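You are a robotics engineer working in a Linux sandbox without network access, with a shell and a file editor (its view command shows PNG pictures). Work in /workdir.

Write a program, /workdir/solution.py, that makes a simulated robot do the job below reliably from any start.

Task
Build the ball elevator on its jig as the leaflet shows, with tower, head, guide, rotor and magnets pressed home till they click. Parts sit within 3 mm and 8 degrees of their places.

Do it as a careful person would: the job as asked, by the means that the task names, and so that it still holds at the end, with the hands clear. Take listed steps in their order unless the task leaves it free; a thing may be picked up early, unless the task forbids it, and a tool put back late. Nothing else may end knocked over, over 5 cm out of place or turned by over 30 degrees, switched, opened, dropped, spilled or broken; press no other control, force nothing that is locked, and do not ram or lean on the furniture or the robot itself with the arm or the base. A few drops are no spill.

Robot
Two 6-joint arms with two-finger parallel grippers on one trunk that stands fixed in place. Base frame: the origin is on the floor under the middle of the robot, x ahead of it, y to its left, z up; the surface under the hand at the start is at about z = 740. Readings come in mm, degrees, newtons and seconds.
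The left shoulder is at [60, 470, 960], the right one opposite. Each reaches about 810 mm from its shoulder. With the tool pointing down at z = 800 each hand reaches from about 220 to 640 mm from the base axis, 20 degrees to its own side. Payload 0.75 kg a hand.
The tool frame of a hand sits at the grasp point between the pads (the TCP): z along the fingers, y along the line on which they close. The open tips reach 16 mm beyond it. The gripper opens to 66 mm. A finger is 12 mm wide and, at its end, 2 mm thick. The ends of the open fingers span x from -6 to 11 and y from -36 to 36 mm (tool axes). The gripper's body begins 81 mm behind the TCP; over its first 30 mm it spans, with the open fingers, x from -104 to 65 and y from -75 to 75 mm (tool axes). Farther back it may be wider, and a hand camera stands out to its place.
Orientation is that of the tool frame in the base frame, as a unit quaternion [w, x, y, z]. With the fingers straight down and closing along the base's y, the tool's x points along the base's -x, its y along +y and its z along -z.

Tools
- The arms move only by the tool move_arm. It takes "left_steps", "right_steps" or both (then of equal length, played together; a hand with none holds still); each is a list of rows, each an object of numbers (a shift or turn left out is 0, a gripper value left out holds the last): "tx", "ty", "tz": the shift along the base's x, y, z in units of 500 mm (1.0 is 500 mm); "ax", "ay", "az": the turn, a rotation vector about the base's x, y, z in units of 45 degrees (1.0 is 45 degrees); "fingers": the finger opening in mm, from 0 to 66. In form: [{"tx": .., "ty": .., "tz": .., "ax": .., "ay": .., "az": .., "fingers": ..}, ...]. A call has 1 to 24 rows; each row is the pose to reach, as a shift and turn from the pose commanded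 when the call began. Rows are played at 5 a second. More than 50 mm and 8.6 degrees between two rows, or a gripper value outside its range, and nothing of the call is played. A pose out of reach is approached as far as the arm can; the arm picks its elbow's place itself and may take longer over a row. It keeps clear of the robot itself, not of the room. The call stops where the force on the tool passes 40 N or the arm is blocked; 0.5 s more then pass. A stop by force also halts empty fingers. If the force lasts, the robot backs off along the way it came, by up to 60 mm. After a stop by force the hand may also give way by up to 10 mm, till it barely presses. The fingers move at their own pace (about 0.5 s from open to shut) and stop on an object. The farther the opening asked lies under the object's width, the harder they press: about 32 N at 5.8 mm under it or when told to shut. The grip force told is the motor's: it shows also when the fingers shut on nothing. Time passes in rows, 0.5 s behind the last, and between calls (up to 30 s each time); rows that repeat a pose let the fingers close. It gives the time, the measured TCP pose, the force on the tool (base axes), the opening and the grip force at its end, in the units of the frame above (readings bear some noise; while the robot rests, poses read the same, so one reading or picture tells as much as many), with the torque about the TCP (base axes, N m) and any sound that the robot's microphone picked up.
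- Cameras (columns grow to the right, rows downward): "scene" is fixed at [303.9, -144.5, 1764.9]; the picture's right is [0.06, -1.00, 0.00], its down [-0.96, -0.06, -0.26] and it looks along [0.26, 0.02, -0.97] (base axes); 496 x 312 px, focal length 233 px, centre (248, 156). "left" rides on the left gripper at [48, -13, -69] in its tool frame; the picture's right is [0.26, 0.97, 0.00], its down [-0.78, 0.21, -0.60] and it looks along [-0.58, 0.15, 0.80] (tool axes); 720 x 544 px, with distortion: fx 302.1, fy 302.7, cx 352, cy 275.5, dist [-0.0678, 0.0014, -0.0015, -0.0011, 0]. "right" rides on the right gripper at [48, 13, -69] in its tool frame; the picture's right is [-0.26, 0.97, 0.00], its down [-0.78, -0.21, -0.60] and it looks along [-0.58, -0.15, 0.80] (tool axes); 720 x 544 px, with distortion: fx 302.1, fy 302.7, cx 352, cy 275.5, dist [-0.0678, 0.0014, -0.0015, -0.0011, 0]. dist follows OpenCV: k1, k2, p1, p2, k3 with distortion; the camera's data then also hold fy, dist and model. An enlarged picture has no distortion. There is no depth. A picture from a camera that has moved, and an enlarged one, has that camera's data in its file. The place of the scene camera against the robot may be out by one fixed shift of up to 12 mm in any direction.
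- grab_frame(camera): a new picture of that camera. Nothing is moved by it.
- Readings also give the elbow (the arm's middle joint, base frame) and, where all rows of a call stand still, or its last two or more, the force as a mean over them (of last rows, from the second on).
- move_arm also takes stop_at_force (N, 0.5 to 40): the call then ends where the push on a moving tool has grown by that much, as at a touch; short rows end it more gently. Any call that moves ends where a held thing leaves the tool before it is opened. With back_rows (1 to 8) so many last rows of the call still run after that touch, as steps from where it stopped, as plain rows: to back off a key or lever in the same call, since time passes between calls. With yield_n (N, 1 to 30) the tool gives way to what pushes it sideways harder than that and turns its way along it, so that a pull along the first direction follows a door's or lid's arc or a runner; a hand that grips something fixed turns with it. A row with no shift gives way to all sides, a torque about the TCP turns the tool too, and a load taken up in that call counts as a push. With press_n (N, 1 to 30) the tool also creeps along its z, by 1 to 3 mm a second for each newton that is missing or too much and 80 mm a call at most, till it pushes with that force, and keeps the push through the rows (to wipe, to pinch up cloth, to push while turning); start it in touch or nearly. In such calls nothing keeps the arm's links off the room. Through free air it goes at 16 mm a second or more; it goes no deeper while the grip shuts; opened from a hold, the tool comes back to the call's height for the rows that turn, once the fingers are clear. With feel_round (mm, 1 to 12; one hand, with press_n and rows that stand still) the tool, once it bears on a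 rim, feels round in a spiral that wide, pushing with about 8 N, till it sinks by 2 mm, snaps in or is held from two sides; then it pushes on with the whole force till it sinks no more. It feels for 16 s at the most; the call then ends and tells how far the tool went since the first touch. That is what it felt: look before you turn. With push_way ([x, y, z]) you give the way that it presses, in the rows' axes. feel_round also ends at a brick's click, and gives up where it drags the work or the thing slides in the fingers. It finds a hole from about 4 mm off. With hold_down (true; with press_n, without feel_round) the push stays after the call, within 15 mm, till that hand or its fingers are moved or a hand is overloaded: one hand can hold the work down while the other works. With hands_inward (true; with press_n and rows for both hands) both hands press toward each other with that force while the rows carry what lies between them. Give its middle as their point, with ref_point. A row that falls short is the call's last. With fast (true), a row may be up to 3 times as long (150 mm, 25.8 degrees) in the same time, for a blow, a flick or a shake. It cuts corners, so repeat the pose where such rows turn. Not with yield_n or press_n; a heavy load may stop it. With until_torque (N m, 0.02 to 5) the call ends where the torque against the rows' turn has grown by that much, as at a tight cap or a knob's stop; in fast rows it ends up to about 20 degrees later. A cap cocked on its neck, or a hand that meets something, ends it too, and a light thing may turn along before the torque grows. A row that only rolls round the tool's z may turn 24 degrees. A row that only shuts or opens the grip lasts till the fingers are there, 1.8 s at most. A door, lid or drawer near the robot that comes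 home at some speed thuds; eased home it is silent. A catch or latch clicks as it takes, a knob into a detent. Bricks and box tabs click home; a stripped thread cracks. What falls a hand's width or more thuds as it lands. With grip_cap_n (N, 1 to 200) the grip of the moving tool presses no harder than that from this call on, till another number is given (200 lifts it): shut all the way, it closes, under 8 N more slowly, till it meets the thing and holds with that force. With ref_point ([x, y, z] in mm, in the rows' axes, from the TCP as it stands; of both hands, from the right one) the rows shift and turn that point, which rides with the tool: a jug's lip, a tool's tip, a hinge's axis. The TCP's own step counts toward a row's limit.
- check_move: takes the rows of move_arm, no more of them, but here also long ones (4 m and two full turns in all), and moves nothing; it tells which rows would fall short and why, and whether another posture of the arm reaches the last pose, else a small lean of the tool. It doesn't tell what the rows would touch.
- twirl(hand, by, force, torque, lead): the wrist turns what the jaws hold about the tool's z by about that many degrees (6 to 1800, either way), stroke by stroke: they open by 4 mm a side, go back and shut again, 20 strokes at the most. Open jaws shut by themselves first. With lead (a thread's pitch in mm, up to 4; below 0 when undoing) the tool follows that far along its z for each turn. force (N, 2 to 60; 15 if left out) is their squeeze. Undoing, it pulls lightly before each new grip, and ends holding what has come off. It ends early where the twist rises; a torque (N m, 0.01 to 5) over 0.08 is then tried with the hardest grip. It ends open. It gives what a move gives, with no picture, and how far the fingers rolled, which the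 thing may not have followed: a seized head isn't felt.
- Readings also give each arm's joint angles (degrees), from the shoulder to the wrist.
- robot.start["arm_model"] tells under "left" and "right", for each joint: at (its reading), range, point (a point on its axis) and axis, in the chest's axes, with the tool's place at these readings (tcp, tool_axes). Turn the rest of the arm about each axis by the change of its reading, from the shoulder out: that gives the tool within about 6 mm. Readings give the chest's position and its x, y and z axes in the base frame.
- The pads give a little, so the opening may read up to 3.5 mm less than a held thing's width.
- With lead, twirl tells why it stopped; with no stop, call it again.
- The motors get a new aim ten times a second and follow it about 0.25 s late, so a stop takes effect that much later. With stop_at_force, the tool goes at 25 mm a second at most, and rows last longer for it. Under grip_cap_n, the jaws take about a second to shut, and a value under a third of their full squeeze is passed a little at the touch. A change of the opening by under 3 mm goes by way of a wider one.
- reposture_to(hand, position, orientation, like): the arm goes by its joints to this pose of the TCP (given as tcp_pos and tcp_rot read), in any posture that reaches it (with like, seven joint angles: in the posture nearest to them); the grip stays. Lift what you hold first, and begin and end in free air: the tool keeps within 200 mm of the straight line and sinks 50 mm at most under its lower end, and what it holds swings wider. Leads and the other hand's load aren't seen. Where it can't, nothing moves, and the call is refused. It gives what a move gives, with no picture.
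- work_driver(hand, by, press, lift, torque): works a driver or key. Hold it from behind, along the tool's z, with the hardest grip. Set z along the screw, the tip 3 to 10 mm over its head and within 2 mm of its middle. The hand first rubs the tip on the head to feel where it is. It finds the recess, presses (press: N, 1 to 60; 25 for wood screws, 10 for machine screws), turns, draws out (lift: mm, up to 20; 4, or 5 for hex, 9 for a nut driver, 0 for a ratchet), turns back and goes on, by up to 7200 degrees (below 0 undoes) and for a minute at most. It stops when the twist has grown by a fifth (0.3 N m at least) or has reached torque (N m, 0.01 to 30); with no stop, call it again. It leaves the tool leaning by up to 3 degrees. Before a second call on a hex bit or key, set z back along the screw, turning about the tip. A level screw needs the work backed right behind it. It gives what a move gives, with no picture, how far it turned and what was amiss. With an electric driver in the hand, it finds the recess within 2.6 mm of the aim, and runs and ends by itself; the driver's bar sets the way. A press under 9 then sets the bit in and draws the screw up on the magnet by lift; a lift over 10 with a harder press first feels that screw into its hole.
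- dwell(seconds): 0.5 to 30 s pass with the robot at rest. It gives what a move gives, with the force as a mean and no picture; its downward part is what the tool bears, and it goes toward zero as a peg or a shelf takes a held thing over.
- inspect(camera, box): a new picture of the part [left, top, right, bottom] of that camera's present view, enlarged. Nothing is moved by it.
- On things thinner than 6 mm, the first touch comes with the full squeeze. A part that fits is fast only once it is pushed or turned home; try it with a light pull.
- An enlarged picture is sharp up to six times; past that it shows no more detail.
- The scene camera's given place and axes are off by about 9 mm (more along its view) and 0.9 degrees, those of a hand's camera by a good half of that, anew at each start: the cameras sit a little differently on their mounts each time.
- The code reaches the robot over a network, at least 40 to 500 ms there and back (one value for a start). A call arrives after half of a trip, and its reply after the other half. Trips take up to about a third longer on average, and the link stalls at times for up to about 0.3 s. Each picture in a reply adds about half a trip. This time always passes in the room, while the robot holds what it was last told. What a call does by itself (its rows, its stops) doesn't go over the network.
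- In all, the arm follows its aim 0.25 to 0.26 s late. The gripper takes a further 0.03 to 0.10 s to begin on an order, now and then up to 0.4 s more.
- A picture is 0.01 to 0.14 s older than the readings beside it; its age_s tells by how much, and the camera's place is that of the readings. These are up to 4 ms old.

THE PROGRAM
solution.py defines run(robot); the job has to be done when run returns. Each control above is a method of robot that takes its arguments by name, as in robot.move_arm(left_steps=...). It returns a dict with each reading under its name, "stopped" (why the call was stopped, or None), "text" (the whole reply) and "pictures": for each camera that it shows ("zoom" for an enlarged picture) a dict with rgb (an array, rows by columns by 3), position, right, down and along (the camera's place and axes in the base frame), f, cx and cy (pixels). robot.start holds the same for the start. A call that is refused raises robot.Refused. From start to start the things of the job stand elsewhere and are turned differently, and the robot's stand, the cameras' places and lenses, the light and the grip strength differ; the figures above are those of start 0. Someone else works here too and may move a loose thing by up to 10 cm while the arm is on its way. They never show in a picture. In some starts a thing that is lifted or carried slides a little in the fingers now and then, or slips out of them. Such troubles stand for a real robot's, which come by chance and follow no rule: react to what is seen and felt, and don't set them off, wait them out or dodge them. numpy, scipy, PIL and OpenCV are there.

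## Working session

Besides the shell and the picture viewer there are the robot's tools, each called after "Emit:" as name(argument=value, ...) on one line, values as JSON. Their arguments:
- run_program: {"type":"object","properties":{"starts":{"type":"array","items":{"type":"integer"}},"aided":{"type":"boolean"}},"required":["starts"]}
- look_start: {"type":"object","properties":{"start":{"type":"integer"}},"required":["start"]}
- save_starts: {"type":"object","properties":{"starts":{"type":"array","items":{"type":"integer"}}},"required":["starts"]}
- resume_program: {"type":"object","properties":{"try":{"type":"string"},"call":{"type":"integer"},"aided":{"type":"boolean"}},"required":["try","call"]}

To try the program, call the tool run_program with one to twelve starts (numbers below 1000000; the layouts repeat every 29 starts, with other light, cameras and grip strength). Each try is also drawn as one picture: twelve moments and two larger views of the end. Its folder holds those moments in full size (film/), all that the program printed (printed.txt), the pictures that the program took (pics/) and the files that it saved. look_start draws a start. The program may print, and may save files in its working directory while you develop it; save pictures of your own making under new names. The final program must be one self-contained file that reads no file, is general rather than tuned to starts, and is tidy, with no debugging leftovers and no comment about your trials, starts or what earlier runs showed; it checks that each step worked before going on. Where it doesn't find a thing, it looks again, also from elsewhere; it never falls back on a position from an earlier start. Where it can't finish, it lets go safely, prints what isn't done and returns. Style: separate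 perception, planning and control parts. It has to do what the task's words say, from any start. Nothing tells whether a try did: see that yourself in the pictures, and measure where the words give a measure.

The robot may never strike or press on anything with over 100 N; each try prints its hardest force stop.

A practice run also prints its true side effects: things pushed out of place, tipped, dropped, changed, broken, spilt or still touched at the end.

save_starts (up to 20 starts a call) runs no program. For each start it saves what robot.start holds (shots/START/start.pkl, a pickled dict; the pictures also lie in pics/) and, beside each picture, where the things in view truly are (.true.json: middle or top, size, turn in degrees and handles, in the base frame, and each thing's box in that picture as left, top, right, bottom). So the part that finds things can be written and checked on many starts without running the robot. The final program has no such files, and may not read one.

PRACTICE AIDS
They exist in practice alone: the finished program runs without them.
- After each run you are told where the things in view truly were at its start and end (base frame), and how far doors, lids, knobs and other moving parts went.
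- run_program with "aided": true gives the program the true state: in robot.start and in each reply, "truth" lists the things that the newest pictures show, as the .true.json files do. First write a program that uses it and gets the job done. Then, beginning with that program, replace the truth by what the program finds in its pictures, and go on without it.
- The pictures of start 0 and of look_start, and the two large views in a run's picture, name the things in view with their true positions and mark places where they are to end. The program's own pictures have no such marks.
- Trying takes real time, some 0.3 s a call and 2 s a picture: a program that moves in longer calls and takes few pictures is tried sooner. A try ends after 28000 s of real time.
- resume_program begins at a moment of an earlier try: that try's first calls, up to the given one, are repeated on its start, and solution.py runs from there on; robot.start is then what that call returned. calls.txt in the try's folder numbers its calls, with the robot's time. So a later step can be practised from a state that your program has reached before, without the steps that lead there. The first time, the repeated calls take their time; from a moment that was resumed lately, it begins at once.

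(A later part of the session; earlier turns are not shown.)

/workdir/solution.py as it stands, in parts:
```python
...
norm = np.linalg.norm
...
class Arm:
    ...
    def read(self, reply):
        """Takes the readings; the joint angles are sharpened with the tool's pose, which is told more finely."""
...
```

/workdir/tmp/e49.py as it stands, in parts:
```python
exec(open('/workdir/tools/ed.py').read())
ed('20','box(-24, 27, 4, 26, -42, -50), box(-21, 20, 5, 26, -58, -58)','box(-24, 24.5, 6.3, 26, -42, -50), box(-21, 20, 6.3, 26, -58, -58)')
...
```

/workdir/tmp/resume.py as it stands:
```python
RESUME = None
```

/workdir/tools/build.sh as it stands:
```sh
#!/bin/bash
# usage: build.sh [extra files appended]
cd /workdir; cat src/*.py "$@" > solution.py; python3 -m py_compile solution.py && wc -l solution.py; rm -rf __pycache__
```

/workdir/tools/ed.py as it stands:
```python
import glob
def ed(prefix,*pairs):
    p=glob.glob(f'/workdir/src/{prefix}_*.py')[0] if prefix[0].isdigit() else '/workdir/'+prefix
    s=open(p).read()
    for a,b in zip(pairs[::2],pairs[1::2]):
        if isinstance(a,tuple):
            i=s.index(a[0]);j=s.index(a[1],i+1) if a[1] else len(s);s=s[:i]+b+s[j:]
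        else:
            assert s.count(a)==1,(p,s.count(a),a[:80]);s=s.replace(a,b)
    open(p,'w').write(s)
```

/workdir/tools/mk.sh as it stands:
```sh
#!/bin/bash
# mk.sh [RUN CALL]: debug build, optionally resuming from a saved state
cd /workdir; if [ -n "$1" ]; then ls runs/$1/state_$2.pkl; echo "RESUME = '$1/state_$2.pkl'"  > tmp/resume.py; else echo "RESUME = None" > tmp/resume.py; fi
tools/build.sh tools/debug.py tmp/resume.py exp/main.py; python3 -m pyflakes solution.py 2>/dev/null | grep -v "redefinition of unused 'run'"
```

```bash
cd /workdir; wc -l src/*.py; cat src/90_job.py
```

```text
    23 src/00_head.py
   276 src/10_geometry.py
    77 src/15_kinematics.py
   146 src/20_shapes.py
   320 src/30_vision.py
   140 src/35_map.py
   491 src/40_finding.py
   217 src/50_space.py
   277 src/55_grasps.py
   104 src/57_site.py
   243 src/60_control.py
   281 src/70_bench.py
   390 src/80_handling.py
   254 src/90_job.py
  3239 total


# ======================================================================================================
# The job
# ======================================================================================================

class Job(Fitter):
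    """Goes through the leaflet's steps, checks each, and starts a step over where it went wrong."""

    MOST_ROUNDS, MOST_SETBACKS, MOST_SECONDS = 120, 10, 4200

    def __init__(self, robot):
        super().__init__(robot)
        self.site, self.sited, self.finished = None, False, False
        self.setbacks, self.unsettled = 0, False
        self.shunned = {kind: np.zeros((2, len(grasps(kind).costs))) for kind in PARTS}
        self.pressed, self.supports = Counter(), {}
        self.caught, self.reckoned = set(), (0, 0)   # the parts whose catches are known to hold; pops and clicks owed

    def build(self):
        for _ in range(self.MOST_ROUNDS):
            save(self, _STATE["calls"])
            try:
                self.advance()
            except (Setback, self.rig.robot.Refused) as setback:
                print("Starting a step over:", setback)
                log("SETBACK", setback)
                self.setbacks, self.unsettled = self.setbacks + 1, True
            if self.finished:
                return
            if self.setbacks > self.MOST_SETBACKS or self.rig.time > self.MOST_SECONDS:
                break
        raise Setback("too many steps had to be done over")

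    def advance(self):
        """Does the next thing that has to be done."""
        if self.site is None:
            self.calibrate()
            self.survey()
            self.site, self.unsettled = Site(self.limbs), False
        elif self.unsettled:
            self.recover()
        elif not self.sited and len(self.built) == 1:
            self.site_jig()
        elif loose := self.loose_parts():
            self.mend(loose[0])
        elif steps := self.open_steps():
            self.bring(*steps[0])
        else:
            self.audit((-60, 60))
            if not self.loose_parts() and not self.open_steps():
                for arm in self.arms:
                    self.go(arm, PARKED)
                self.finished = True

    def open_steps(self):
        """The kind, host and seat of each part that is still to go onto what is built, in the leaflet's order."""
        steps = []
        for kind, join in JOINS.items():
            taken = [part.seat[:3, 3] for part in self.built if part.kind == kind]
            for host in (thing for thing in self.built if thing.kind == join.host):
                seats = [turn(Z * 120 * place) @ join.seat for place in range(PARTS.count(kind))]
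                steps += [(kind, host, seat) for seat in sorted(seats, key=lambda seat: (host.T @ seat)[2, 3])
                          if all(norm(seat[:3, 3] - spot) > 20 for spot in taken)]
        return steps

    def site_jig(self):
        """One step towards having the jig where both arms can work on it."""
        path, blockers = self.site.way(self.jig, self.lying)
        carried = [arm.held for arm in self.arms if arm.held]
        if not len(path):
            self.sited = True
        elif carried or blockers:
            part = (carried + blockers)[0]
            self.carry(Route(self.limbs, part, self.lying, reserved=[Thing("jig", T) for T in path[::4]]))
        else:
            self.slide_jig(path)

    def bring(self, kind, host, seat):
        """Gets a part of this kind into its seat, or one leg of the way there."""
        def candidates():
            return [thing for thing in self.things if thing.kind == kind and thing not in self.built]

        if not candidates():
            self.search()
        if not candidates():
            raise Setback("the %s can't be found" % kind)
        carried = [arm.held for arm in self.arms if arm.held]
        part = (carried + candidates())[0]
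        if part.kind == kind:
            self.carry(Route(self.limbs, part, self.lying, host, seat, self.fees(kind)))
        else:
            self.carry(Route(self.limbs, part, self.lying))

    def carry(self, route):
        """Takes a part, unless it is held already, and brings it to the route's next stop."""
        part, shunned = route.part, self.shunned[route.kind]
        arm = next((arm for arm in self.arms if arm.held is part), None)
        may_fit = arm is None or self.setbacks % 2 == 1 and part.kind != "magnet"
        if arm is None:
            part.local = surfaced(part, self.things)
            hold = route.first_hold(shunned)
            if hold is None:
                return self.make_way(part)
            side, index, twist = hold
            arm, tools = self.arms[side], route.holds.tools
            log("PICK", part.kind, arm.hand, tools[index][:3, 2], tools[index][:3, 1], route.holds.widths[index])
            alike = np.abs(tools[:, :3, :3] - tools[index, :3, :3]).max((1, 2)) < 0.3
            shunned[side, alike] = 1.5 * shunned[side, alike] + 0.2 + 0.5 * self.setbacks
            if not self.pick(arm, part, twist, tools[index], route.holds.widths[index]):
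                self.setbacks += 1
                return
        goal, final = route.goal(arm.limb, arm.in_hand, arm.opening, may_fit)
        if final:
            self.insert(arm, route.host, inverse(route.host.T) @ goal)
            self.audit((0,))
            if part in self.built:
                self.setbacks, shunned[:] = 0, 0
        else:
            log("SET DOWN", goal[:3, 3])
            self.set_down(arm, goal)

    def make_way(self, part):
        """Helps with a part that can't be taken: a neighbour that hems it in is put aside, or else it is raked."""
        def hardship(thing, without=()):
            return Route(self.limbs, thing, [other for other in self.lying if other not in without]).taking_costs().min()

        crowd = [other for other in self.near(part) if other not in self.built and np.isfinite(hardship(other))]
        stroke = rake_stroke(self.limbs, part, self.lying)
        if stroke and (not crowd or np.isinf(hardship(part, crowd))):
            return self.rake(part, *stroke)
        if not crowd:
            raise Setback("the %s can't be reached" % part.kind)
        neighbour = min(crowd, key=lambda other: (hardship(part, [other]), norm(other.centre - part.centre)))
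        self.carry(Route(self.limbs, neighbour, self.lying, reserved=[Thing("jig", pose(each.centre - 15 * Z)) for each in (part, neighbour)]))

    def audit(self, asides):
        """Looks at the elevator with both cameras. A part that isn't on it after all is looked for."""
        self.reckon_clicks()
        top = max(apply(thing.T, thing.shape.corners)[:, 2].max() for thing in self.built)
        middle = np.r_[self.jig.centre[:2], (top + TABLE) / 2]
        views = [self.view(arm, middle, 85, self.towards(arm, middle, 35, aside), 230, 25)
                 for aside in asides for arm in self.arms if not arm.held]
        supports = self.supports = fit_elevator(views, self.built, self.caught)
        log("audit", self.rig.snaps - self.rig.pops, *["%s %d z%.1f %.1f/%.0f" % (p.kind[:3], 100 * supports.get(p, -.01), difference(p.seat, p.local)[2], *gap(p.seat, p.local)) for p in self.built[1:]])
        for view in views: keep("audit", view, *self.built)
        if supports.get(self.jig, 1) < 0.45:
            raise Setback("the elevator isn't where it was")
        gone = [part for part in self.built[1:] if supports.get(part, 1) < (0.2 if part in self.caught else 0.42)
                and all(supports.get(rider, 0) < 0.42 for rider in self.built if part in rider.chain())]
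        if gone and len(asides) < 3:
            return self.audit((-55, 10, 55))
        for part in gone:
            self.forget(part)
        for _ in PARTS:
            found = [find_in_seat(views, *step, self.built) for step in self.open_steps() if step[0] in self.missing()]
            if not any(found):
                break
            self.things.append(next(filter(None, found)))
        self.reckon_clicks()
        if gone:
            self.search_near(self.jig.centre)

    def reckon_clicks(self):
        """A pop that isn't made good puts the catches that bear a load in doubt, till the clicks add up or each is pressed again."""
        rig, clicking = self.rig, {part for part in self.built[1:] if JOINS[part.kind].clicks}
        self.caught &= clicking
        if np.greater((rig.pops, len(clicking) - rig.catches), self.reckoned).all():
            self.caught = {part for part in self.caught if part.kind in POKES}
        if rig.catches >= len(clicking) or clicking == self.caught:
            self.caught, rig.snaps = clicking, rig.pops + len(clicking)
        self.reckoned = rig.pops, len(clicking) - rig.catches

    def in_doubt(self, part):
        return JOINS[part.kind].clicks and part not in self.caught

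    def fault(self, part):
        """How far a part is seen to stand out of its seat, where 1 is as much as is let pass."""
        x, y, out, *turned = difference(part.seat, part.local)
        shut_in = part.kind in ("motor", "cover") and any(other.kind == "head" for other in self.built)
        if shut_in or out < -2.5 or self.supports.get(part, 0) < 0.5:
            return 0.0
        return max(norm((x, y, max(out, 0))) / 2.2, norm(turned) / (3 if part.kind in ("foot", "tower", "head") else 6.5))

    def loose_parts(self):
        """The parts that stand out of their seats or whose catches are in doubt, the worst first."""
        loose = [part for part in self.built[1:] if self.pressed[part] < 3 and (self.fault(part) > 1 or self.in_doubt(part))]
        return sorted(loose, key=lambda part: self.pressed[part] - self.fault(part) - JOINS[part.kind].force / 15
                      - 10 * (part.kind == "foot"))

    def mend(self, part):
        carried = [arm.held for arm in self.arms if arm.held]
        if carried:
            return self.carry(Route(self.limbs, carried[0], self.lying))
        self.pressed[part] += 1
        if self.press(part):
            self.caught |= {part, part.on} if part.kind == "head" else {part}
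        self.audit((0,))
        if not any(self.fault(each) > 1 or self.in_doubt(each) for each in self.built[1:]):
            self.pressed.clear()

    def recover(self):
        """Gets the hands clear after a setback, and finds the jig and any dropped part anew."""
        for arm in self.arms:
            if arm.clasped:
                self.let_go(arm)
        dropped = []
        for arm in self.arms:
            if arm.held:
                self.rig.grip(arm, 0)
                if arm.opening < 2:
                    arm.held.local = arm.tool @ arm.in_hand
                    dropped.append(arm.held)
                    self.things.remove(arm.held)
                    arm.held = None
        before = self.jig.T
        self.locate_jig()
        self.sited &= np.less(gap(before, self.jig.T), (15, 8)).all()
        self.unsettled = False
        if len(self.built) > 1:
            self.audit((-40, 40))
        for part in dropped:
            self.search_near(part.centre)
        for arm in self.arms:
            if arm.held:
                self.check_hold(arm)

    def give_up(self):
        """Puts down what is carried, lets go of the rest and takes the hands away, as far as that can be done."""
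        for arm in self.arms:
            with suppress(Exception):
                if arm.clasped:
                    self.let_go(arm)
                if arm.held:
                    self.set_down(arm, Route(self.limbs, arm.held, self.lying).goal(arm.limb, arm.in_hand, arm.opening, False)[0])
            with suppress(Exception):
                self.go(arm, PARKED)

    def shortcomings(self):
        parts = self.built[1:]
        lacks = ["%d %s not in" % (count, kind) for kind, count in (Counter(PARTS) - Counter(part.kind for part in parts)).items()]
        lacks += ["the %s is out of its seat" % part.kind for part in parts if self.fault(part) > 1.35]
        return lacks + ["the %s wasn't heard to click" % part.kind for part in parts if self.in_doubt(part)]


def run(robot):
    job = Job(robot)
    try:
        job.build()
    except Exception as error:
        print("Stopped:", error)
        job.give_up()
    lacks = job.shortcomings()
    print("Not done: " + "; ".join(lacks) if lacks else "The ball elevator is built.")
```

```bash
cd /workdir; for r in runs/048_* runs/047_*; do echo $r $(grep -h audit $r/log.txt | grep -o "hea [0-9]* z[-0-9.]* [0-9.]*/[0-9]*" | awk '{printf "%s(%s) ", $3,$4}' | cut -c1-260); done
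```

```text
runs/048_start19
runs/048_start20 z0.0(0.3/0) z0.1(0.2/0) z0.3(0.4/0) z0.3(0.4/0) z0.4(0.4/1) z0.3(0.4/0) z0.3(0.3/0)
runs/048_start21 z0.0(0.3/0) z0.2(0.2/1) z0.3(0.4/0) z0.5(0.5/1) z0.5(0.5/1) z0.5(0.5/1) z0.5(0.5/1)
runs/048_start22
runs/048_start23 z0.3(0.3/1) z0.5(0.5/1) z0.4(0.5/1) z0.2(0.3/1) z0.4(0.4/1) z0.5(0.5/1) z0.5(0.5/1)
runs/048_start24 z0.2(0.3/1) z0.1(0.2/1) z0.3(0.5/1) z0.4(0.5/1) z0.5(0.6/1) z0.5(0.6/1) z0.5(0.5/1)
runs/048_start25
runs/048_start26 z0.3(0.4/0) z0.2(0.3/0) z0.5(0.5/1) z0.5(0.5/1) z0.5(0.5/0) z0.5(0.5/1) z0.5(0.5/1)
runs/048_start27 z0.5(0.5/1) z0.3(0.4/1) z0.5(0.6/1) z0.4(0.5/1) z0.5(0.5/1) z0.5(0.5/1) z0.6(0.6/1)
runs/048_start28
runs/048_start62 z0.9(1.0/1) z1.0(1.1/1) z1.0(1.1/2) z2.2(2.4/9) z2.1(2.1/1) z2.2(2.3/5) z0.4(0.4/1) z0.6(0.6/1) z0.5(0.5/1) z0.6(0.6/1)
runs/048_start69 z0.6(0.6/1) z0.5(0.5/1) z0.6(0.6/1) z1.8(1.9/7) z0.7(0.7/2) z0.7(0.7/2) z0.8(0.8/2) z2.3(2.4/9) z1.1(1.1/3) z1.0(1.1/3) z1.0(1.1/4)
runs/047_start29 z0.7(0.7/1) z0.6(0.6/1) z0.6(0.6/1) z0.6(0.6/1) z0.6(0.6/1) z0.6(0.7/1) z0.6(0.6/1) z0.6(0.7/1) z0.6(0.6/1) z0.6(0.7/1) z0.6(0.6/1)
runs/047_start33 z0.4(0.4/1) z0.3(0.3/1) z0.4(0.4/1) z0.6(0.7/2) z0.6(0.6/2) z0.2(0.9/2) z2.1(2.2/9) z1.8(2.0/7) z0.8(0.8/1) z0.9(0.9/3) z0.4(0.5/1) z0.5(0.5/1) z0.7(0.7/1)
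runs/047_start34 z0.2(0.2/0) z0.2(0.2/0) z0.3(0.3/0) z1.1(1.2/3) z0.6(0.6/1) z0.6(0.6/1) z0.7(0.7/1) z0.6(0.6/1)
runs/047_start35 z0.6(0.6/1) z0.5(0.5/1) z0.4(0.5/1) z2.4(2.5/8) z0.9(1.0/3) z0.4(0.4/1) z0.3(0.4/1) z1.0(1.1/4) z0.3(0.3/0) z0.4(0.4/0) z0.4(0.4/1) z0.4(0.5/1) z0.4(0.5/0) z0.4(0.5/1)
runs/047_start36 z0.8(1.0/2) z0.8(0.9/3) z0.8(0.9/3) z0.8(0.9/3) z0.8(0.8/3) z0.8(0.9/3) z0.8(0.9/3) z0.8(0.9/3) z0.8(0.9/3) z0.7(0.8/2) z0.8(0.8/3)
runs/047_start37 z0.3(0.3/0) z0.2(0.3/0) z0.2(0.3/0) z2.3(2.4/9) z0.8(0.8/3) z1.0(1.0/3) z0.4(0.4/1) z0.6(0.6/1) z0.6(0.6/1) z0.6(0.7/1)
runs/047_start38 z0.3(0.3/0) z0.1(0.1/0) z0.3(0.3/0) z1.8(2.0/8) z1.7(1.9/8) z1.8(2.0/8) z1.8(2.0/8) z1.8(2.0/8) z1.8(2.0/8) z1.7(2.0/8) z1.8(2.0/8) z1.7(1.9/8) z1.8(2.0/8)
runs/047_start39 z0.1(0.3/1) z0.3(0.4/0) z0.1(0.2/0) z0.1(0.1/0) z0.1(0.1/0) z0.3(0.3/0) z0.3(0.3/0) z0.3(0.4/0) z0.3(0.4/0) z0.4(0.4/0)
runs/047_start40 z0.0(0.1/1) z0.3(0.3/0) z0.3(0.3/0) z0.5(0.5/1) z0.6(0.6/1) z0.6(0.6/1) z0.6(0.6/1) z0.5(0.5/1)
runs/047_start41 z0.9(1.0/0) z1.1(1.1/0) z0.2(0.2/0) z0.2(0.4/0) z0.4(0.4/0) z0.5(0.5/0) z0.3(0.4/0) z0.3(0.4/0) z0.3(0.3/0)
runs/047_start43 z0.4(0.5/0) z0.3(0.5/0) z0.3(0.5/0) z0.3(0.5/0) z0.3(0.5/0) z0.3(0.5/0) z0.3(0.5/0) z0.3(0.5/0) z0.3(0.5/0) z0.3(0.5/0) z0.3(0.5/0)
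runs/047_start46 z0.7(0.7/1) z0.8(0.9/1) z0.9(0.9/1) z0.9(1.0/3) z0.9(1.0/3) z0.9(1.0/3) z0.9(0.9/3)
```

```bash
cd /workdir; cat src/80_handling.py
```

```text
# ======================================================================================================
# Control: taking parts, setting them down and putting them in
# ======================================================================================================

class Fitter(Bench):
    """The bench with the skills of handling parts."""

    HOLD_DOWN = 4 * -Z   # the push (N) of a hand that steadies the elevator

    def glance(self, arm, part, T):
        """The pose of a part as this hand's camera sees it from close by; it is expected near pose T."""
        if part in self.built:
            twist = inverse(part.T) @ arm.bias @ T
            self.line_up(arm, apply(arm.tool, PAD), 45)
            return inverse(arm.bias) @ part.T @ twist
        view = self.rig.look(arm, apply(T, part.shape.centre), part.shape.radius + 12)
        score, seen = find_near(view, part.kind, T, self.near(part))
        log("   glance", part.kind, score, apply(seen - T, part.shape.centre), gap(T, seen)[1])
        keep("glance", view, Thing(part.kind, seen))
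        if score < SURE[part.kind] - 0.1:
            self.withdraw(arm)
            raise Missed("the %s isn't where it was" % part.kind)
        return seen

    def seize(self, arm, part, twist, grasp, width):
        """Shuts the fingers on a part, turned by the twist, with the tool at the grasp in its frame.

        Gives the part's pose in the tool frame just before they shut.
        """
        rig, T, arm.bias = self.rig, part.T @ twist, np.eye(4)
        opening = widest_opening(arm.limb, T @ grasp, width, self.space(arm, [part], other=False))
        rig.grip(arm, opening)
        self.go(arm, arm.limb.posture(T @ grasp @ shift(z=-STAND_OFF)))
        for back in (14, 0):
            T = self.glance(arm, part, T)
            tool = T @ grasp @ shift(z=-back)
            rig.slide(arm, tool @ shift(z=-3), free=back > 0)
            rig.settle(arm, tool, unit(tool[:3, 2] - Z), np.array([1.2, 1, 1.3, 1.5, 1.5, 1.5]) + back / 20, pose(PAD), 3)
        if part is self.jig:
            self.feed(arm, shift(z=-2) @ T @ grasp, -Z, PAD, 2)
        rig.relax(arm)
        in_hand, arm.clasped = inverse(arm.tool) @ T, part
        rig.grip(arm, 0)
        log("   gripped", part.kind, arm.opening, width, difference(inverse(in_hand), grasp))
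        if not -4 < arm.opening - width < 2:
            self.let_go(arm, width)
            raise Missed("the fingers missed the %s" % part.kind)
        return in_hand

    def pick(self, arm, part, twist, grasp, width):
        """Takes a loose part and lifts it, and tells whether it did. A part that has been moved is found anew instead."""
        try:
            in_hand = self.seize(arm, part, twist, grasp, width)
        except Missed:
            log("MISSED", part.kind)
            self.find_again(part)
            return False
        self.map.drop(part)
        x, _, z, _, angle, _ = difference(pose(PAD), in_hand @ grasp @ pose(PAD))
        arm.held, arm.clasped = part, None
        arm.in_hand = shift(x, 0, z) @ turn_about(PAD, Y * angle) @ inverse(grasp)
        self.rig.slide(arm, shift(z=35) @ arm.tool, 40)
        self.check_hold(arm)
        return True

    def check_hold(self, arm):
        """Looks how the part lies in the fingers."""
        part = arm.held
        view = self.rig.look(arm, apply(arm.tool @ arm.in_hand, part.shape.centre), part.shape.radius + 6)
        in_hand = find_in_hand(view, part.kind, arm.in_hand, [Thing(each.kind, inverse(arm.bias) @ each.T) for each in self.built])
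        if in_hand is not arm.in_hand: log("   hold", part.kind, arm.opening, difference(pose(PAD), in_hand @ inverse(arm.in_hand) @ pose(PAD)).round(1))
        keep("hold", view, Thing(part.kind, arm.tool @ in_hand))
        if arm.opening < 2:
            raise Setback("the %s has left the fingers" % part.kind)
        arm.in_hand = in_hand

    def withdraw(self, arm, by=STAND_OFF):
        self.rig.slide(arm, arm.tool @ shift(z=-by))

    def let_go(self, arm, width=0):
        part, arm.held, arm.clasped = arm.held or arm.clasped, None, None
        self.rig.relax(arm)
        if arm.opening > 1:
            space = self.space(arm, [part], other=False)
            self.rig.grip(arm, widest_opening(arm.limb, arm.bias @ arm.tool, max(width, arm.opening), space))
        self.withdraw(arm)

    def set_down(self, arm, goal):
        """Lays the held part down at this pose, and looks how it has come to lie."""
        part, tool, arm.bias = arm.held, goal @ inverse(arm.in_hand), np.eye(4)
        self.go(arm, arm.limb.posture(shift(z=35) @ tool))
        self.check_hold(arm)
        tool = goal @ inverse(arm.in_hand)
        self.rig.slide(arm, shift(z=5) @ tool)
        self.feed(arm, shift(z=-5) @ tool, -Z, apply(arm.in_hand, part.shape.centre), 2)
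        part.local = arm.tool @ arm.in_hand
        self.let_go(arm)
        self.find_again(part)

    def rake(self, part, side, opening, tools):
        """Draws a part to a handier place by a stroke of the fingertips through these tool poses."""
        arm = self.arms[side]
        log("RAKE", part.kind, tools[1][:3, 3], tools[3][:3, 3])
        self.go(arm, arm.limb.posture(tools[0]), opening)
        self.rig.slide(arm, shift(z=6) @ tools[1])
        self.rig.settle(arm, tools[1], -Z, 3, pose(PAD), 3)
        for tool in tools[2:]:
            self.rig.slide(arm, tool, 35)
        part.local = pose(0.8 * (tools[3] - tools[1])[:3, 3]) @ part.T
        self.lose(part)

    def slide_jig(self, path):
        """Takes the jig by its wall and slides it along these poses, as far as one hold allows."""
        side, index, count = jig_hold(self.limbs, path, Space(self.lying[1:]))
        arm, holds = self.arms[side], grasps("jig")
        log("SLIDE JIG", arm.hand, path[count - 1][:2, 3], turn_of(path[count - 1])[2], count)
        in_hand = self.seize(arm, self.jig, np.eye(4), holds.tools[index], holds.widths[index])
        with suppress(Setback):
            self.rig.haul(arm, path[2:count:2] @ inverse(path[0]) @ arm.tool)
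        self.jig.local = arm.tool @ in_hand
        self.let_go(arm)
        self.locate_jig()

    def post_observer(self, arm, point):
        """Brings the other hand's camera to where it sees this point from the side; tells whether it could."""
        observer = self.rig.other(arm)
        directions = heading(np.arange(0, 360, 15), np.array([[12], [25], [40], [55]])).reshape(-1, 3)
        postures, directions = lookouts(observer.limb, point, directions, (150, 200, 260, 330))
        eyes = apply_each(observer.limb.tool(postures), observer.limb.mount[:3, 3])
        own = unit(arm.limb.camera(arm.reading)[:3, 3] - point)
        costs = 3 * (directions @ own) ** 2 + norm(eyes - point, axis=1) / 150 + 0.3 * effort(postures, observer.q)
        screens = [Body(arm.tool, finger_shape(round(arm.opening))), Body(arm.tool, HAND_BODY)] + self.built
        spots = apply(arm.tool @ arm.in_hand, arm.held.shape.skin)
        costs += 4 * hidden_shares(spots[np.argsort(norm(spots - point, axis=1))[:24]], directions, screens)
        index = first_clear(observer.limb, postures, costs, observer.balls(), self.space(observer), 38)
        if index is not None:
            stations = find_path(observer.limb, observer.q, postures[index], observer.balls(), self.space(observer), self.margin)
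            if stations is not None:
                self.rig.follow(observer, joined(stations, 10))
                return True
        return False

    def best_hold(self, arm, part, other):
        """The cost, twist, grasp and width of this arm's best hold on a part of the elevator; a small one is only poked."""
        holds = grasps(part.kind, part.kind in POKES)
        costs, twists = hold_costs(arm.limb, part.kind, holds, part.T, part.T[:3, 2] * (part.kind in POKES), self.space(arm, [part], other))
        costs += np.where(holds.costs < ONLY_TO_CARRY, holds.costs / 2, np.inf)
        best = costs.argmin()
        return costs[best], twists[best], holds.tools[best], holds.widths[best]

    def steadying_hold(self, arm, other):
        """The cost, part, twist, grasp and width with which this arm best steadies the elevator: by the tower if it can."""
        options = []
        for part in self.built:
            if part.kind in ("tower", "head"):
                cost, *hold = self.best_hold(arm, part, other)
                options.append((cost + 6 * (part.kind == "head"), part, *hold))
        return min(options, key=first)

    def fees(self, kind):
        """What it costs the other hand when each arm presses in a part of this kind."""
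        return [self.steadying_hold(self.rig.other(arm), False)[0] if kind in LEVEL else 0 for arm in self.arms]

    def steady(self, holder):
        cost, *hold = self.steadying_hold(holder, True)
        log("STEADY", hold[0].kind, cost, hold[2][:3, 2], apply(hold[2], PAD))
        if np.isinf(cost):
            raise Setback("the elevator can't be held")
        self.seize(holder, *hold)
        self.rig.relax(holder)

    def line_up(self, arm, point, radius, observed=False):
        """Measures the elevator round this point, and how far this arm's reckoning is off the map.

        If the other hand's camera observes, the held part is measured with it.
        """
        built, tool = self.built, Body(arm.bias @ arm.tool)
        views = [self.rig.look(arm, point, each) for each in (90, radius)]
        for view in views:
            view.camera.local, view.camera.on = arm.limb.mount, tool
        held = [Thing(arm.held.kind, arm.in_hand, tool)] if arm.held else []
        bodies, before = built + held, [part.local for part in built]
        free, pairs = [tool] + built[1:], list(itertools.product(views, in_sight(built)))
        ties = [Tie(tool, (1.5, 0.4), axes=pose(PAD))] + seat_ties(built[1:]) + [Tie(part, (1.5, 1.2), part.on) for part in built[1:]]
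        if observed:
            view = self.rig.look(self.rig.other(arm), point, max(45, 1.5 * radius))
            view.screens[1:] = [Body(np.eye(4), screen.shape, tool) for screen in view.screens[1:]]
            free += [view.camera] + held
            ties.append(camera_tie(view, point))
            pairs += [(view, body) for body in in_sight(built) + held if len(trace := Trace(view, body, bodies)) > 0.15 * trace.whole]
        measured = held * observed
        fit(pairs, free, ties + [depth_tie(part, tool, views[0].eye) for part in measured], (4, 3, 2), bodies, 120)
        pairs += itertools.product(views, measured)
        traces, _ = fit(pairs, free, ties + [hold_tie(part, tool, 0.5) for part in measured], (1.2, 0.7, 0.5), bodies, 120)
        seen = [trace for trace in traces if trace.body in built and len(trace) >= 8]
        own = [trace for trace in seen if trace.view.limb is arm.limb]
        support = next((mean_support(some) for some in (own, seen) if sum(map(len, some)) > 40), 1.0)
        views += [view] * observed  # debug
        log("   line up", support, (apply(tool.T, PAD) - apply(arm.tool, PAD)).round(1), *[difference(arm.in_hand, part.local).round(1) for part in measured],
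            " ".join("%s%d=%d" % (t.body.kind[:2], views.index(t.view), 100 * t.support()) for t in traces if len(t) > 20 and (t.body not in built or t.support() < .4)))
        for view in views: keep("line", view, *bodies)
        if support < 0.45:
            for part, T in zip(built, before):
                part.local = T
            raise Setback("the elevator isn't where it was")
        arm.bias = tool.T @ inverse(arm.tool)
        for part in measured:
            arm.in_hand = part.local

    def enter(self, arm, mouth, nose, way, hole):
        """Takes the nose (a frame riding on the tool) into a hole whose mouth it should meet with the tool at this pose.

        Where it lands on the rim instead, it is lifted and tried where the hole is then likeliest to be.
        """
        def landing():
            return difference(mouth @ nose, arm.tool @ nose)[:3]

        def over():
            log("   try e", str(landing().round(1).tolist()).replace(" ", "").replace("0.", ".")[1:-1])
            *hole.tried, height = landing()
            return height < -1.5 or rig.sounds > sounds

        rig, sounds = self.rig, self.rig.sounds
        for _ in range(3):
            target = mouth @ nose @ shift(*hole.likeliest()) @ inverse(nose)
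            rig.settle(arm, pose(-2.5 * way) @ target, way, np.r_[0.6 * hole.leeway + 0.1, 2, 1.5, 1.5, 1.5], nose, 5)
            to_go = ((target - arm.tool) @ nose)[:3, 3]
            if norm(to_go - 2.5 * way) > 2.2:
                break
            rig.nudge(arm, to_go + way)
            if over():
                return
            rig.nudge(arm, 1.5 * way)
            before = np.inf
            for force in np.arange(2, hole.force + 1, 2.5):
                if over():
                    return
                if force > 0.6 * hole.force + 0.5 and landing()[2] > before - 0.2:
                    break
                before = landing()[2]
                rig.ease({arm: arm.bearing_aim(pose(2 * way) @ arm.tool, way, force * way, (arm.tool @ nose)[:3, 3])})
            if over():
                return
            hole.missed()
        rig.relax(arm)

    def feed(self, arm, goal, way, nose, most):
        """Pushes the nose (tool frame) this way till a catch is heard, or it passes the goal or withstands so many N.

        The tool isn't turned meanwhile, since a turn would carry it aside. A hand that steadies the elevator pushes back.
        Tells whether a catch took under the push.
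        """
        rig, holder, snaps, pops = self.rig, self.rig.other(arm), self.rig.snaps, self.rig.pops
        goal = pose(apply(goal, nose) - apply(arm.tool, nose)) @ arm.tool
        steadied = holder.clasped is not None
        stand, force, counter, trim = holder.tool, 0.0, 0.0, np.zeros(3)
        lever = steadied * (apply(goal, nose)[2] - TABLE - 9) / (apply(stand, PAD)[2] - TABLE - 9)
        short = (apply(goal, nose) - apply(arm.tool, nose)) @ way
        for _ in range(40):
            ahead = (apply(arm.tool, nose) - apply(goal, nose)) @ way + (1.5 if short < 9 else 3)
            aims = {arm: arm.bearing_aim(pose(way * ahead + trim) @ goal, way, force * way, apply(arm.tool, nose))}
            if steadied:
                aims[holder] = holder.bearing_aim(stand, 0 * way, self.HOLD_DOWN - (lever * force + counter) * way, apply(stand, PAD))
            rig.ease(aims, 1 + steadied)
            given = (apply(holder.tool, PAD) - apply(stand, PAD)) @ way
            aside = np.cross(way, np.cross(apply(goal, nose) - apply(arm.tool, nose), way))
            trim = np.clip(trim + 0.6 * unit(aside) * max(norm(aside) - 0.6, 0), -2.5, 2.5)
            counter = np.clip(counter + 0.6 * given, -3, 5)
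            before, short = short, (apply(goal, nose) - apply(arm.tool, nose)) @ way + lever * given
            log("   try", "%.0fN" % force, "%.1f/%.1f%s" % (short, norm(aside), "/%.1f" % given if steadied else ""))
            if rig.sounds > snaps + pops or short < -4 - 3 * steadied or norm(aside) > 4 or force >= most and before - short < 0.3:
                break
            force = np.clip(force + (2 + force / 5 if before - short < 0.5 else -1.0 * (before - short > 2)), 0, most)
        took = rig.snaps > snaps
        aims = {each: each.resting_aim(each.q) for each in aims}
        if steadied and short < -1.5 and not took:
            aims[arm] = arm.bearing_aim(pose((short + 0.7) * way) @ arm.tool, -way, 0 * way, apply(arm.tool, nose))
        rig.ease(aims, 6 if rig.pops > pops else 1)
        return took

    def insert(self, arm, host, seat):
        """Puts the held part into its seat on the host and lets go of it. If it won't go in, it is drawn back.

        A magnet is only let go once it has clicked, since it would drop out of its ring.
        """
        rig, part, join = self.rig, arm.held, JOINS[arm.held.kind]
        hole, inside, magnet = Hole(join), join.depth - 1.3, part.kind == "magnet"
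        pushes, clicked = 0, False

        def tool_at(height):
            return inverse(arm.bias) @ host.T @ seat @ approach(part.kind, height) @ inverse(arm.in_hand)

        def height():
            return apply(inverse(host.T @ seat) @ arm.bias @ arm.tool @ arm.in_hand, join.nose)[2] - join.nose[2]

        def measure(observed, hold=True):
            if hold:
                self.check_hold(arm)
            self.line_up(arm, apply(arm.tool @ arm.in_hand, join.nose), 0.6 * part.shape.radius + 16, observed)

        def in_line():
            nose = arm.in_hand @ pose(join.nose)
            return np.less(gap(arm.tool @ nose, tool_at(height()) @ nose), (3.2, 12)).all()

        def stays():
            near = height() < min(4, join.depth - 2) and gap(arm.tool @ arm.in_hand, tool_at(0) @ arm.in_hand)[0] < 10
            return near and (clicked or not magnet)

        arm.bias = np.eye(4)
        self.go(arm, arm.limb.posture(tool_at(35)))
        try:
            measure(False)
            rig.slide(arm, tool_at(join.depth + 8))
            observed = self.post_observer(arm, apply(host.T @ seat @ shift(z=join.depth + 4), join.nose))
            measure(observed)
            if part.kind in LEVEL:
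                self.steady(rig.other(arm))
                measure(observed := False, not magnet)
            for _ in range(5 if magnet else 8):
                sounds, catches, clicked = rig.sounds, rig.catches, False
                if height() > inside:
                    way = unit((tool_at(join.depth) - tool_at(join.depth + 2))[:3, 3])
                    self.enter(arm, tool_at(join.depth), arm.in_hand @ pose(join.nose), way, hole)
                if height() < inside and rig.sounds == sounds:
                    lead = apply(arm.in_hand, 13 * Z if magnet else join.nose)
                    clicked = self.feed(arm, tool_at(0), -(tool_at(0) @ arm.in_hand)[:3, 2], lead, join.force * 1.3 ** pushes)
                clicked = rig.catches > catches or clicked and magnet
                if height() < inside and not (clicked and stays()):
                    measure(observed, not magnet)
                log("FED", part.kind, difference(host.T @ seat @ pose(join.nose), arm.bias @ arm.tool @ arm.in_hand @ pose(join.nose)).round(1), rig.snaps, rig.pops)
                if stays() and (clicked or height() < 1.5 and (pushes == 2 or not join.clicks)):
                    return
                if -3 < height() < (2.5 if part.kind in LEVEL else inside) and in_line() and pushes < 2 - magnet:
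                    pushes += 1
                    continue
                if height() > inside - 2:
                    hole.missed()
                rig.slide(arm, pose((tool_at(join.depth + 5) - tool_at(height()))[:3, 3]) @ arm.tool, free=False)
                measure(observed)
                if gap(arm.tool, tool_at(0))[1] > 15:
                    raise Setback("the %s has turned in the fingers" % part.kind)
                rig.slide(arm, tool_at(join.depth + 5))
                pushes = 0
            raise Setback("the %s didn't go in" % part.kind)
        finally:
            if stays():
                part.local, part.seat, part.on = seat if magnet else inverse(host.T) @ arm.bias @ arm.tool @ arm.in_hand, seat, host
                self.let_go(arm)
            else:
                for out in (join.depth + 2, 35):
                    if height() < out:
                        rig.slide(arm, pose((tool_at(out) - tool_at(height()))[:3, 3]) @ arm.tool, free=False)
            if rig.other(arm).clasped:
                self.let_go(rig.other(arm))

    def press(self, part):
        """Presses a part of the elevator home once more; tells whether it could be reached.

        The foot, which only lies in its pocket, is lifted and set in anew.
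        """
        join = JOINS[part.kind]
        handle = next((thing for thing in self.built if part.kind == "foot" and thing.on is part), part)
        holds = [self.best_hold(arm, handle, False) for arm in self.arms]
        costs = np.add([hold[0] for hold in holds], self.fees(part.kind))
        arm = self.arms[costs.argmin()]
        log("PRESS", part.kind, costs)
        if np.isinf(costs.min()):
            return False
        if part.kind in LEVEL:
            self.steady(self.rig.other(arm))
        self.seize(arm, handle, *holds[costs.argmin()][1:])
        in_hand = inverse(arm.bias @ arm.tool) @ part.T
        goal = inverse(arm.bias) @ part.on.T @ part.seat @ inverse(in_hand)
        way, to_go = -(goal @ in_hand)[:3, 2], apply(goal, PAD) - apply(arm.tool, PAD)
        if part.kind == "foot":
            for tool in (shift(z=7) @ arm.tool, shift(z=12) @ goal):
                self.rig.slide(arm, tool, 25, free=False)
            self.enter(arm, shift(z=join.depth) @ goal, in_hand, way, Hole(join))
        elif part.kind in POKES:
            goal = pose(way * (POKE_GAP + to_go @ way)) @ arm.tool
        elif norm(np.cross(way, to_go)) > 1.5:
            self.rig.slide(arm, pose(-way * max(0, to_go @ way)) @ goal, 15, free=False)
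        self.feed(arm, goal, way, PAD, join.force + 1.5 * (part.kind not in LEVEL))
        part.local = part.seat if part.kind in POKES else inverse(part.on.T) @ arm.bias @ arm.tool @ in_hand
        for each in (arm, self.rig.other(arm)):
            if each.clasped:
                self.let_go(each)
        return True
```

```bash
cd /workdir; for k in foo tow; do grep -h audit runs/048_*/log.txt runs/047_*/log.txt | grep -o "$k [0-9]* z[-0-9.]*" | awk '$2>=50{print substr($3,2)}' | sort -n | uniq -c | awk '{printf "%s:%s ", $2,$1}'; echo; done
python3 - <<'E'
exec(open('/workdir/tools/ed.py').read())
ed('90', '''        return max(norm((x, y, max(out, 0))) / 2.2, norm(turned) / (3 if part.kind in ("foot", "tower", "head") else 6.5))''',
'''        reach, angle = {"foot": (2.2, 3), "tower": (1.7, 3), "head": (1.7, 3)}.get(part.kind, (2.2, 6.5))
        return max(norm((x, y, max(out, 0))) / reach, norm(turned) / angle)''')
E
tools/mk.sh; python3 -c "import ast;ast.parse(open('solution.py').read())"; grep -n LIMIT tools/debug.py
```

```text
-0.5:1 -0.4:5 -0.3:15 -0.2:78 -0.1:92 -0.0:32 0.0:24 0.1:38 0.2:7 0.3:10 0.4:10 0.5:3 0.6:3 
-0.4:3 -0.3:10 -0.2:7 -0.1:20 -0.0:14 0.0:23 0.1:76 0.2:106 0.3:21 1.4:2 1.5:1 
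3295 solution.py
3:LIMIT=[2700,2600]   # robot seconds, real seconds
6:_signal.signal(_signal.SIGVTALRM, _halt); _signal.setitimer(_signal.ITIMER_VIRTUAL, 90, 5); _resource.setrlimit(_resource.RLIMIT_CPU, (900, 900)); _W0 = _time.time()
26:            if _STATE['t'] > LIMIT[0] or _time.time() - _W0 > LIMIT[1]: raise Halt('limit')
```

```bash
cd /workdir; cp -r src tmp/src_049; cat tools/mockall.sh; export OMP_NUM_THREADS=1; R=$(cd runs; ls -d 046_* 047_* 048_*); (nohup tools/mockall.sh tmp/ma.txt 200 $R >/dev/null 2>&1 &); (nohup tools/mockall.sh tmp/mb.txt 400 $(echo $R | tr ' ' '\n' | tac) >/dev/null 2>&1 &)
```

```text
#!/bin/bash
# mockall.sh OUT SEEDBASE runs...   (seed 0 = as surveyed)
export OMP_NUM_THREADS=1; out=$1; base=$2; shift; shift; i=0
for r in "$@"; do i=$((i+1)); s=0; [ $base != 0 ] && s=$((base+i)); nice timeout 400 python3 /workdir/tools/mock2.py $r $s 2>&1 | grep -v "^Starting" | tail -8 >> $out; done
```

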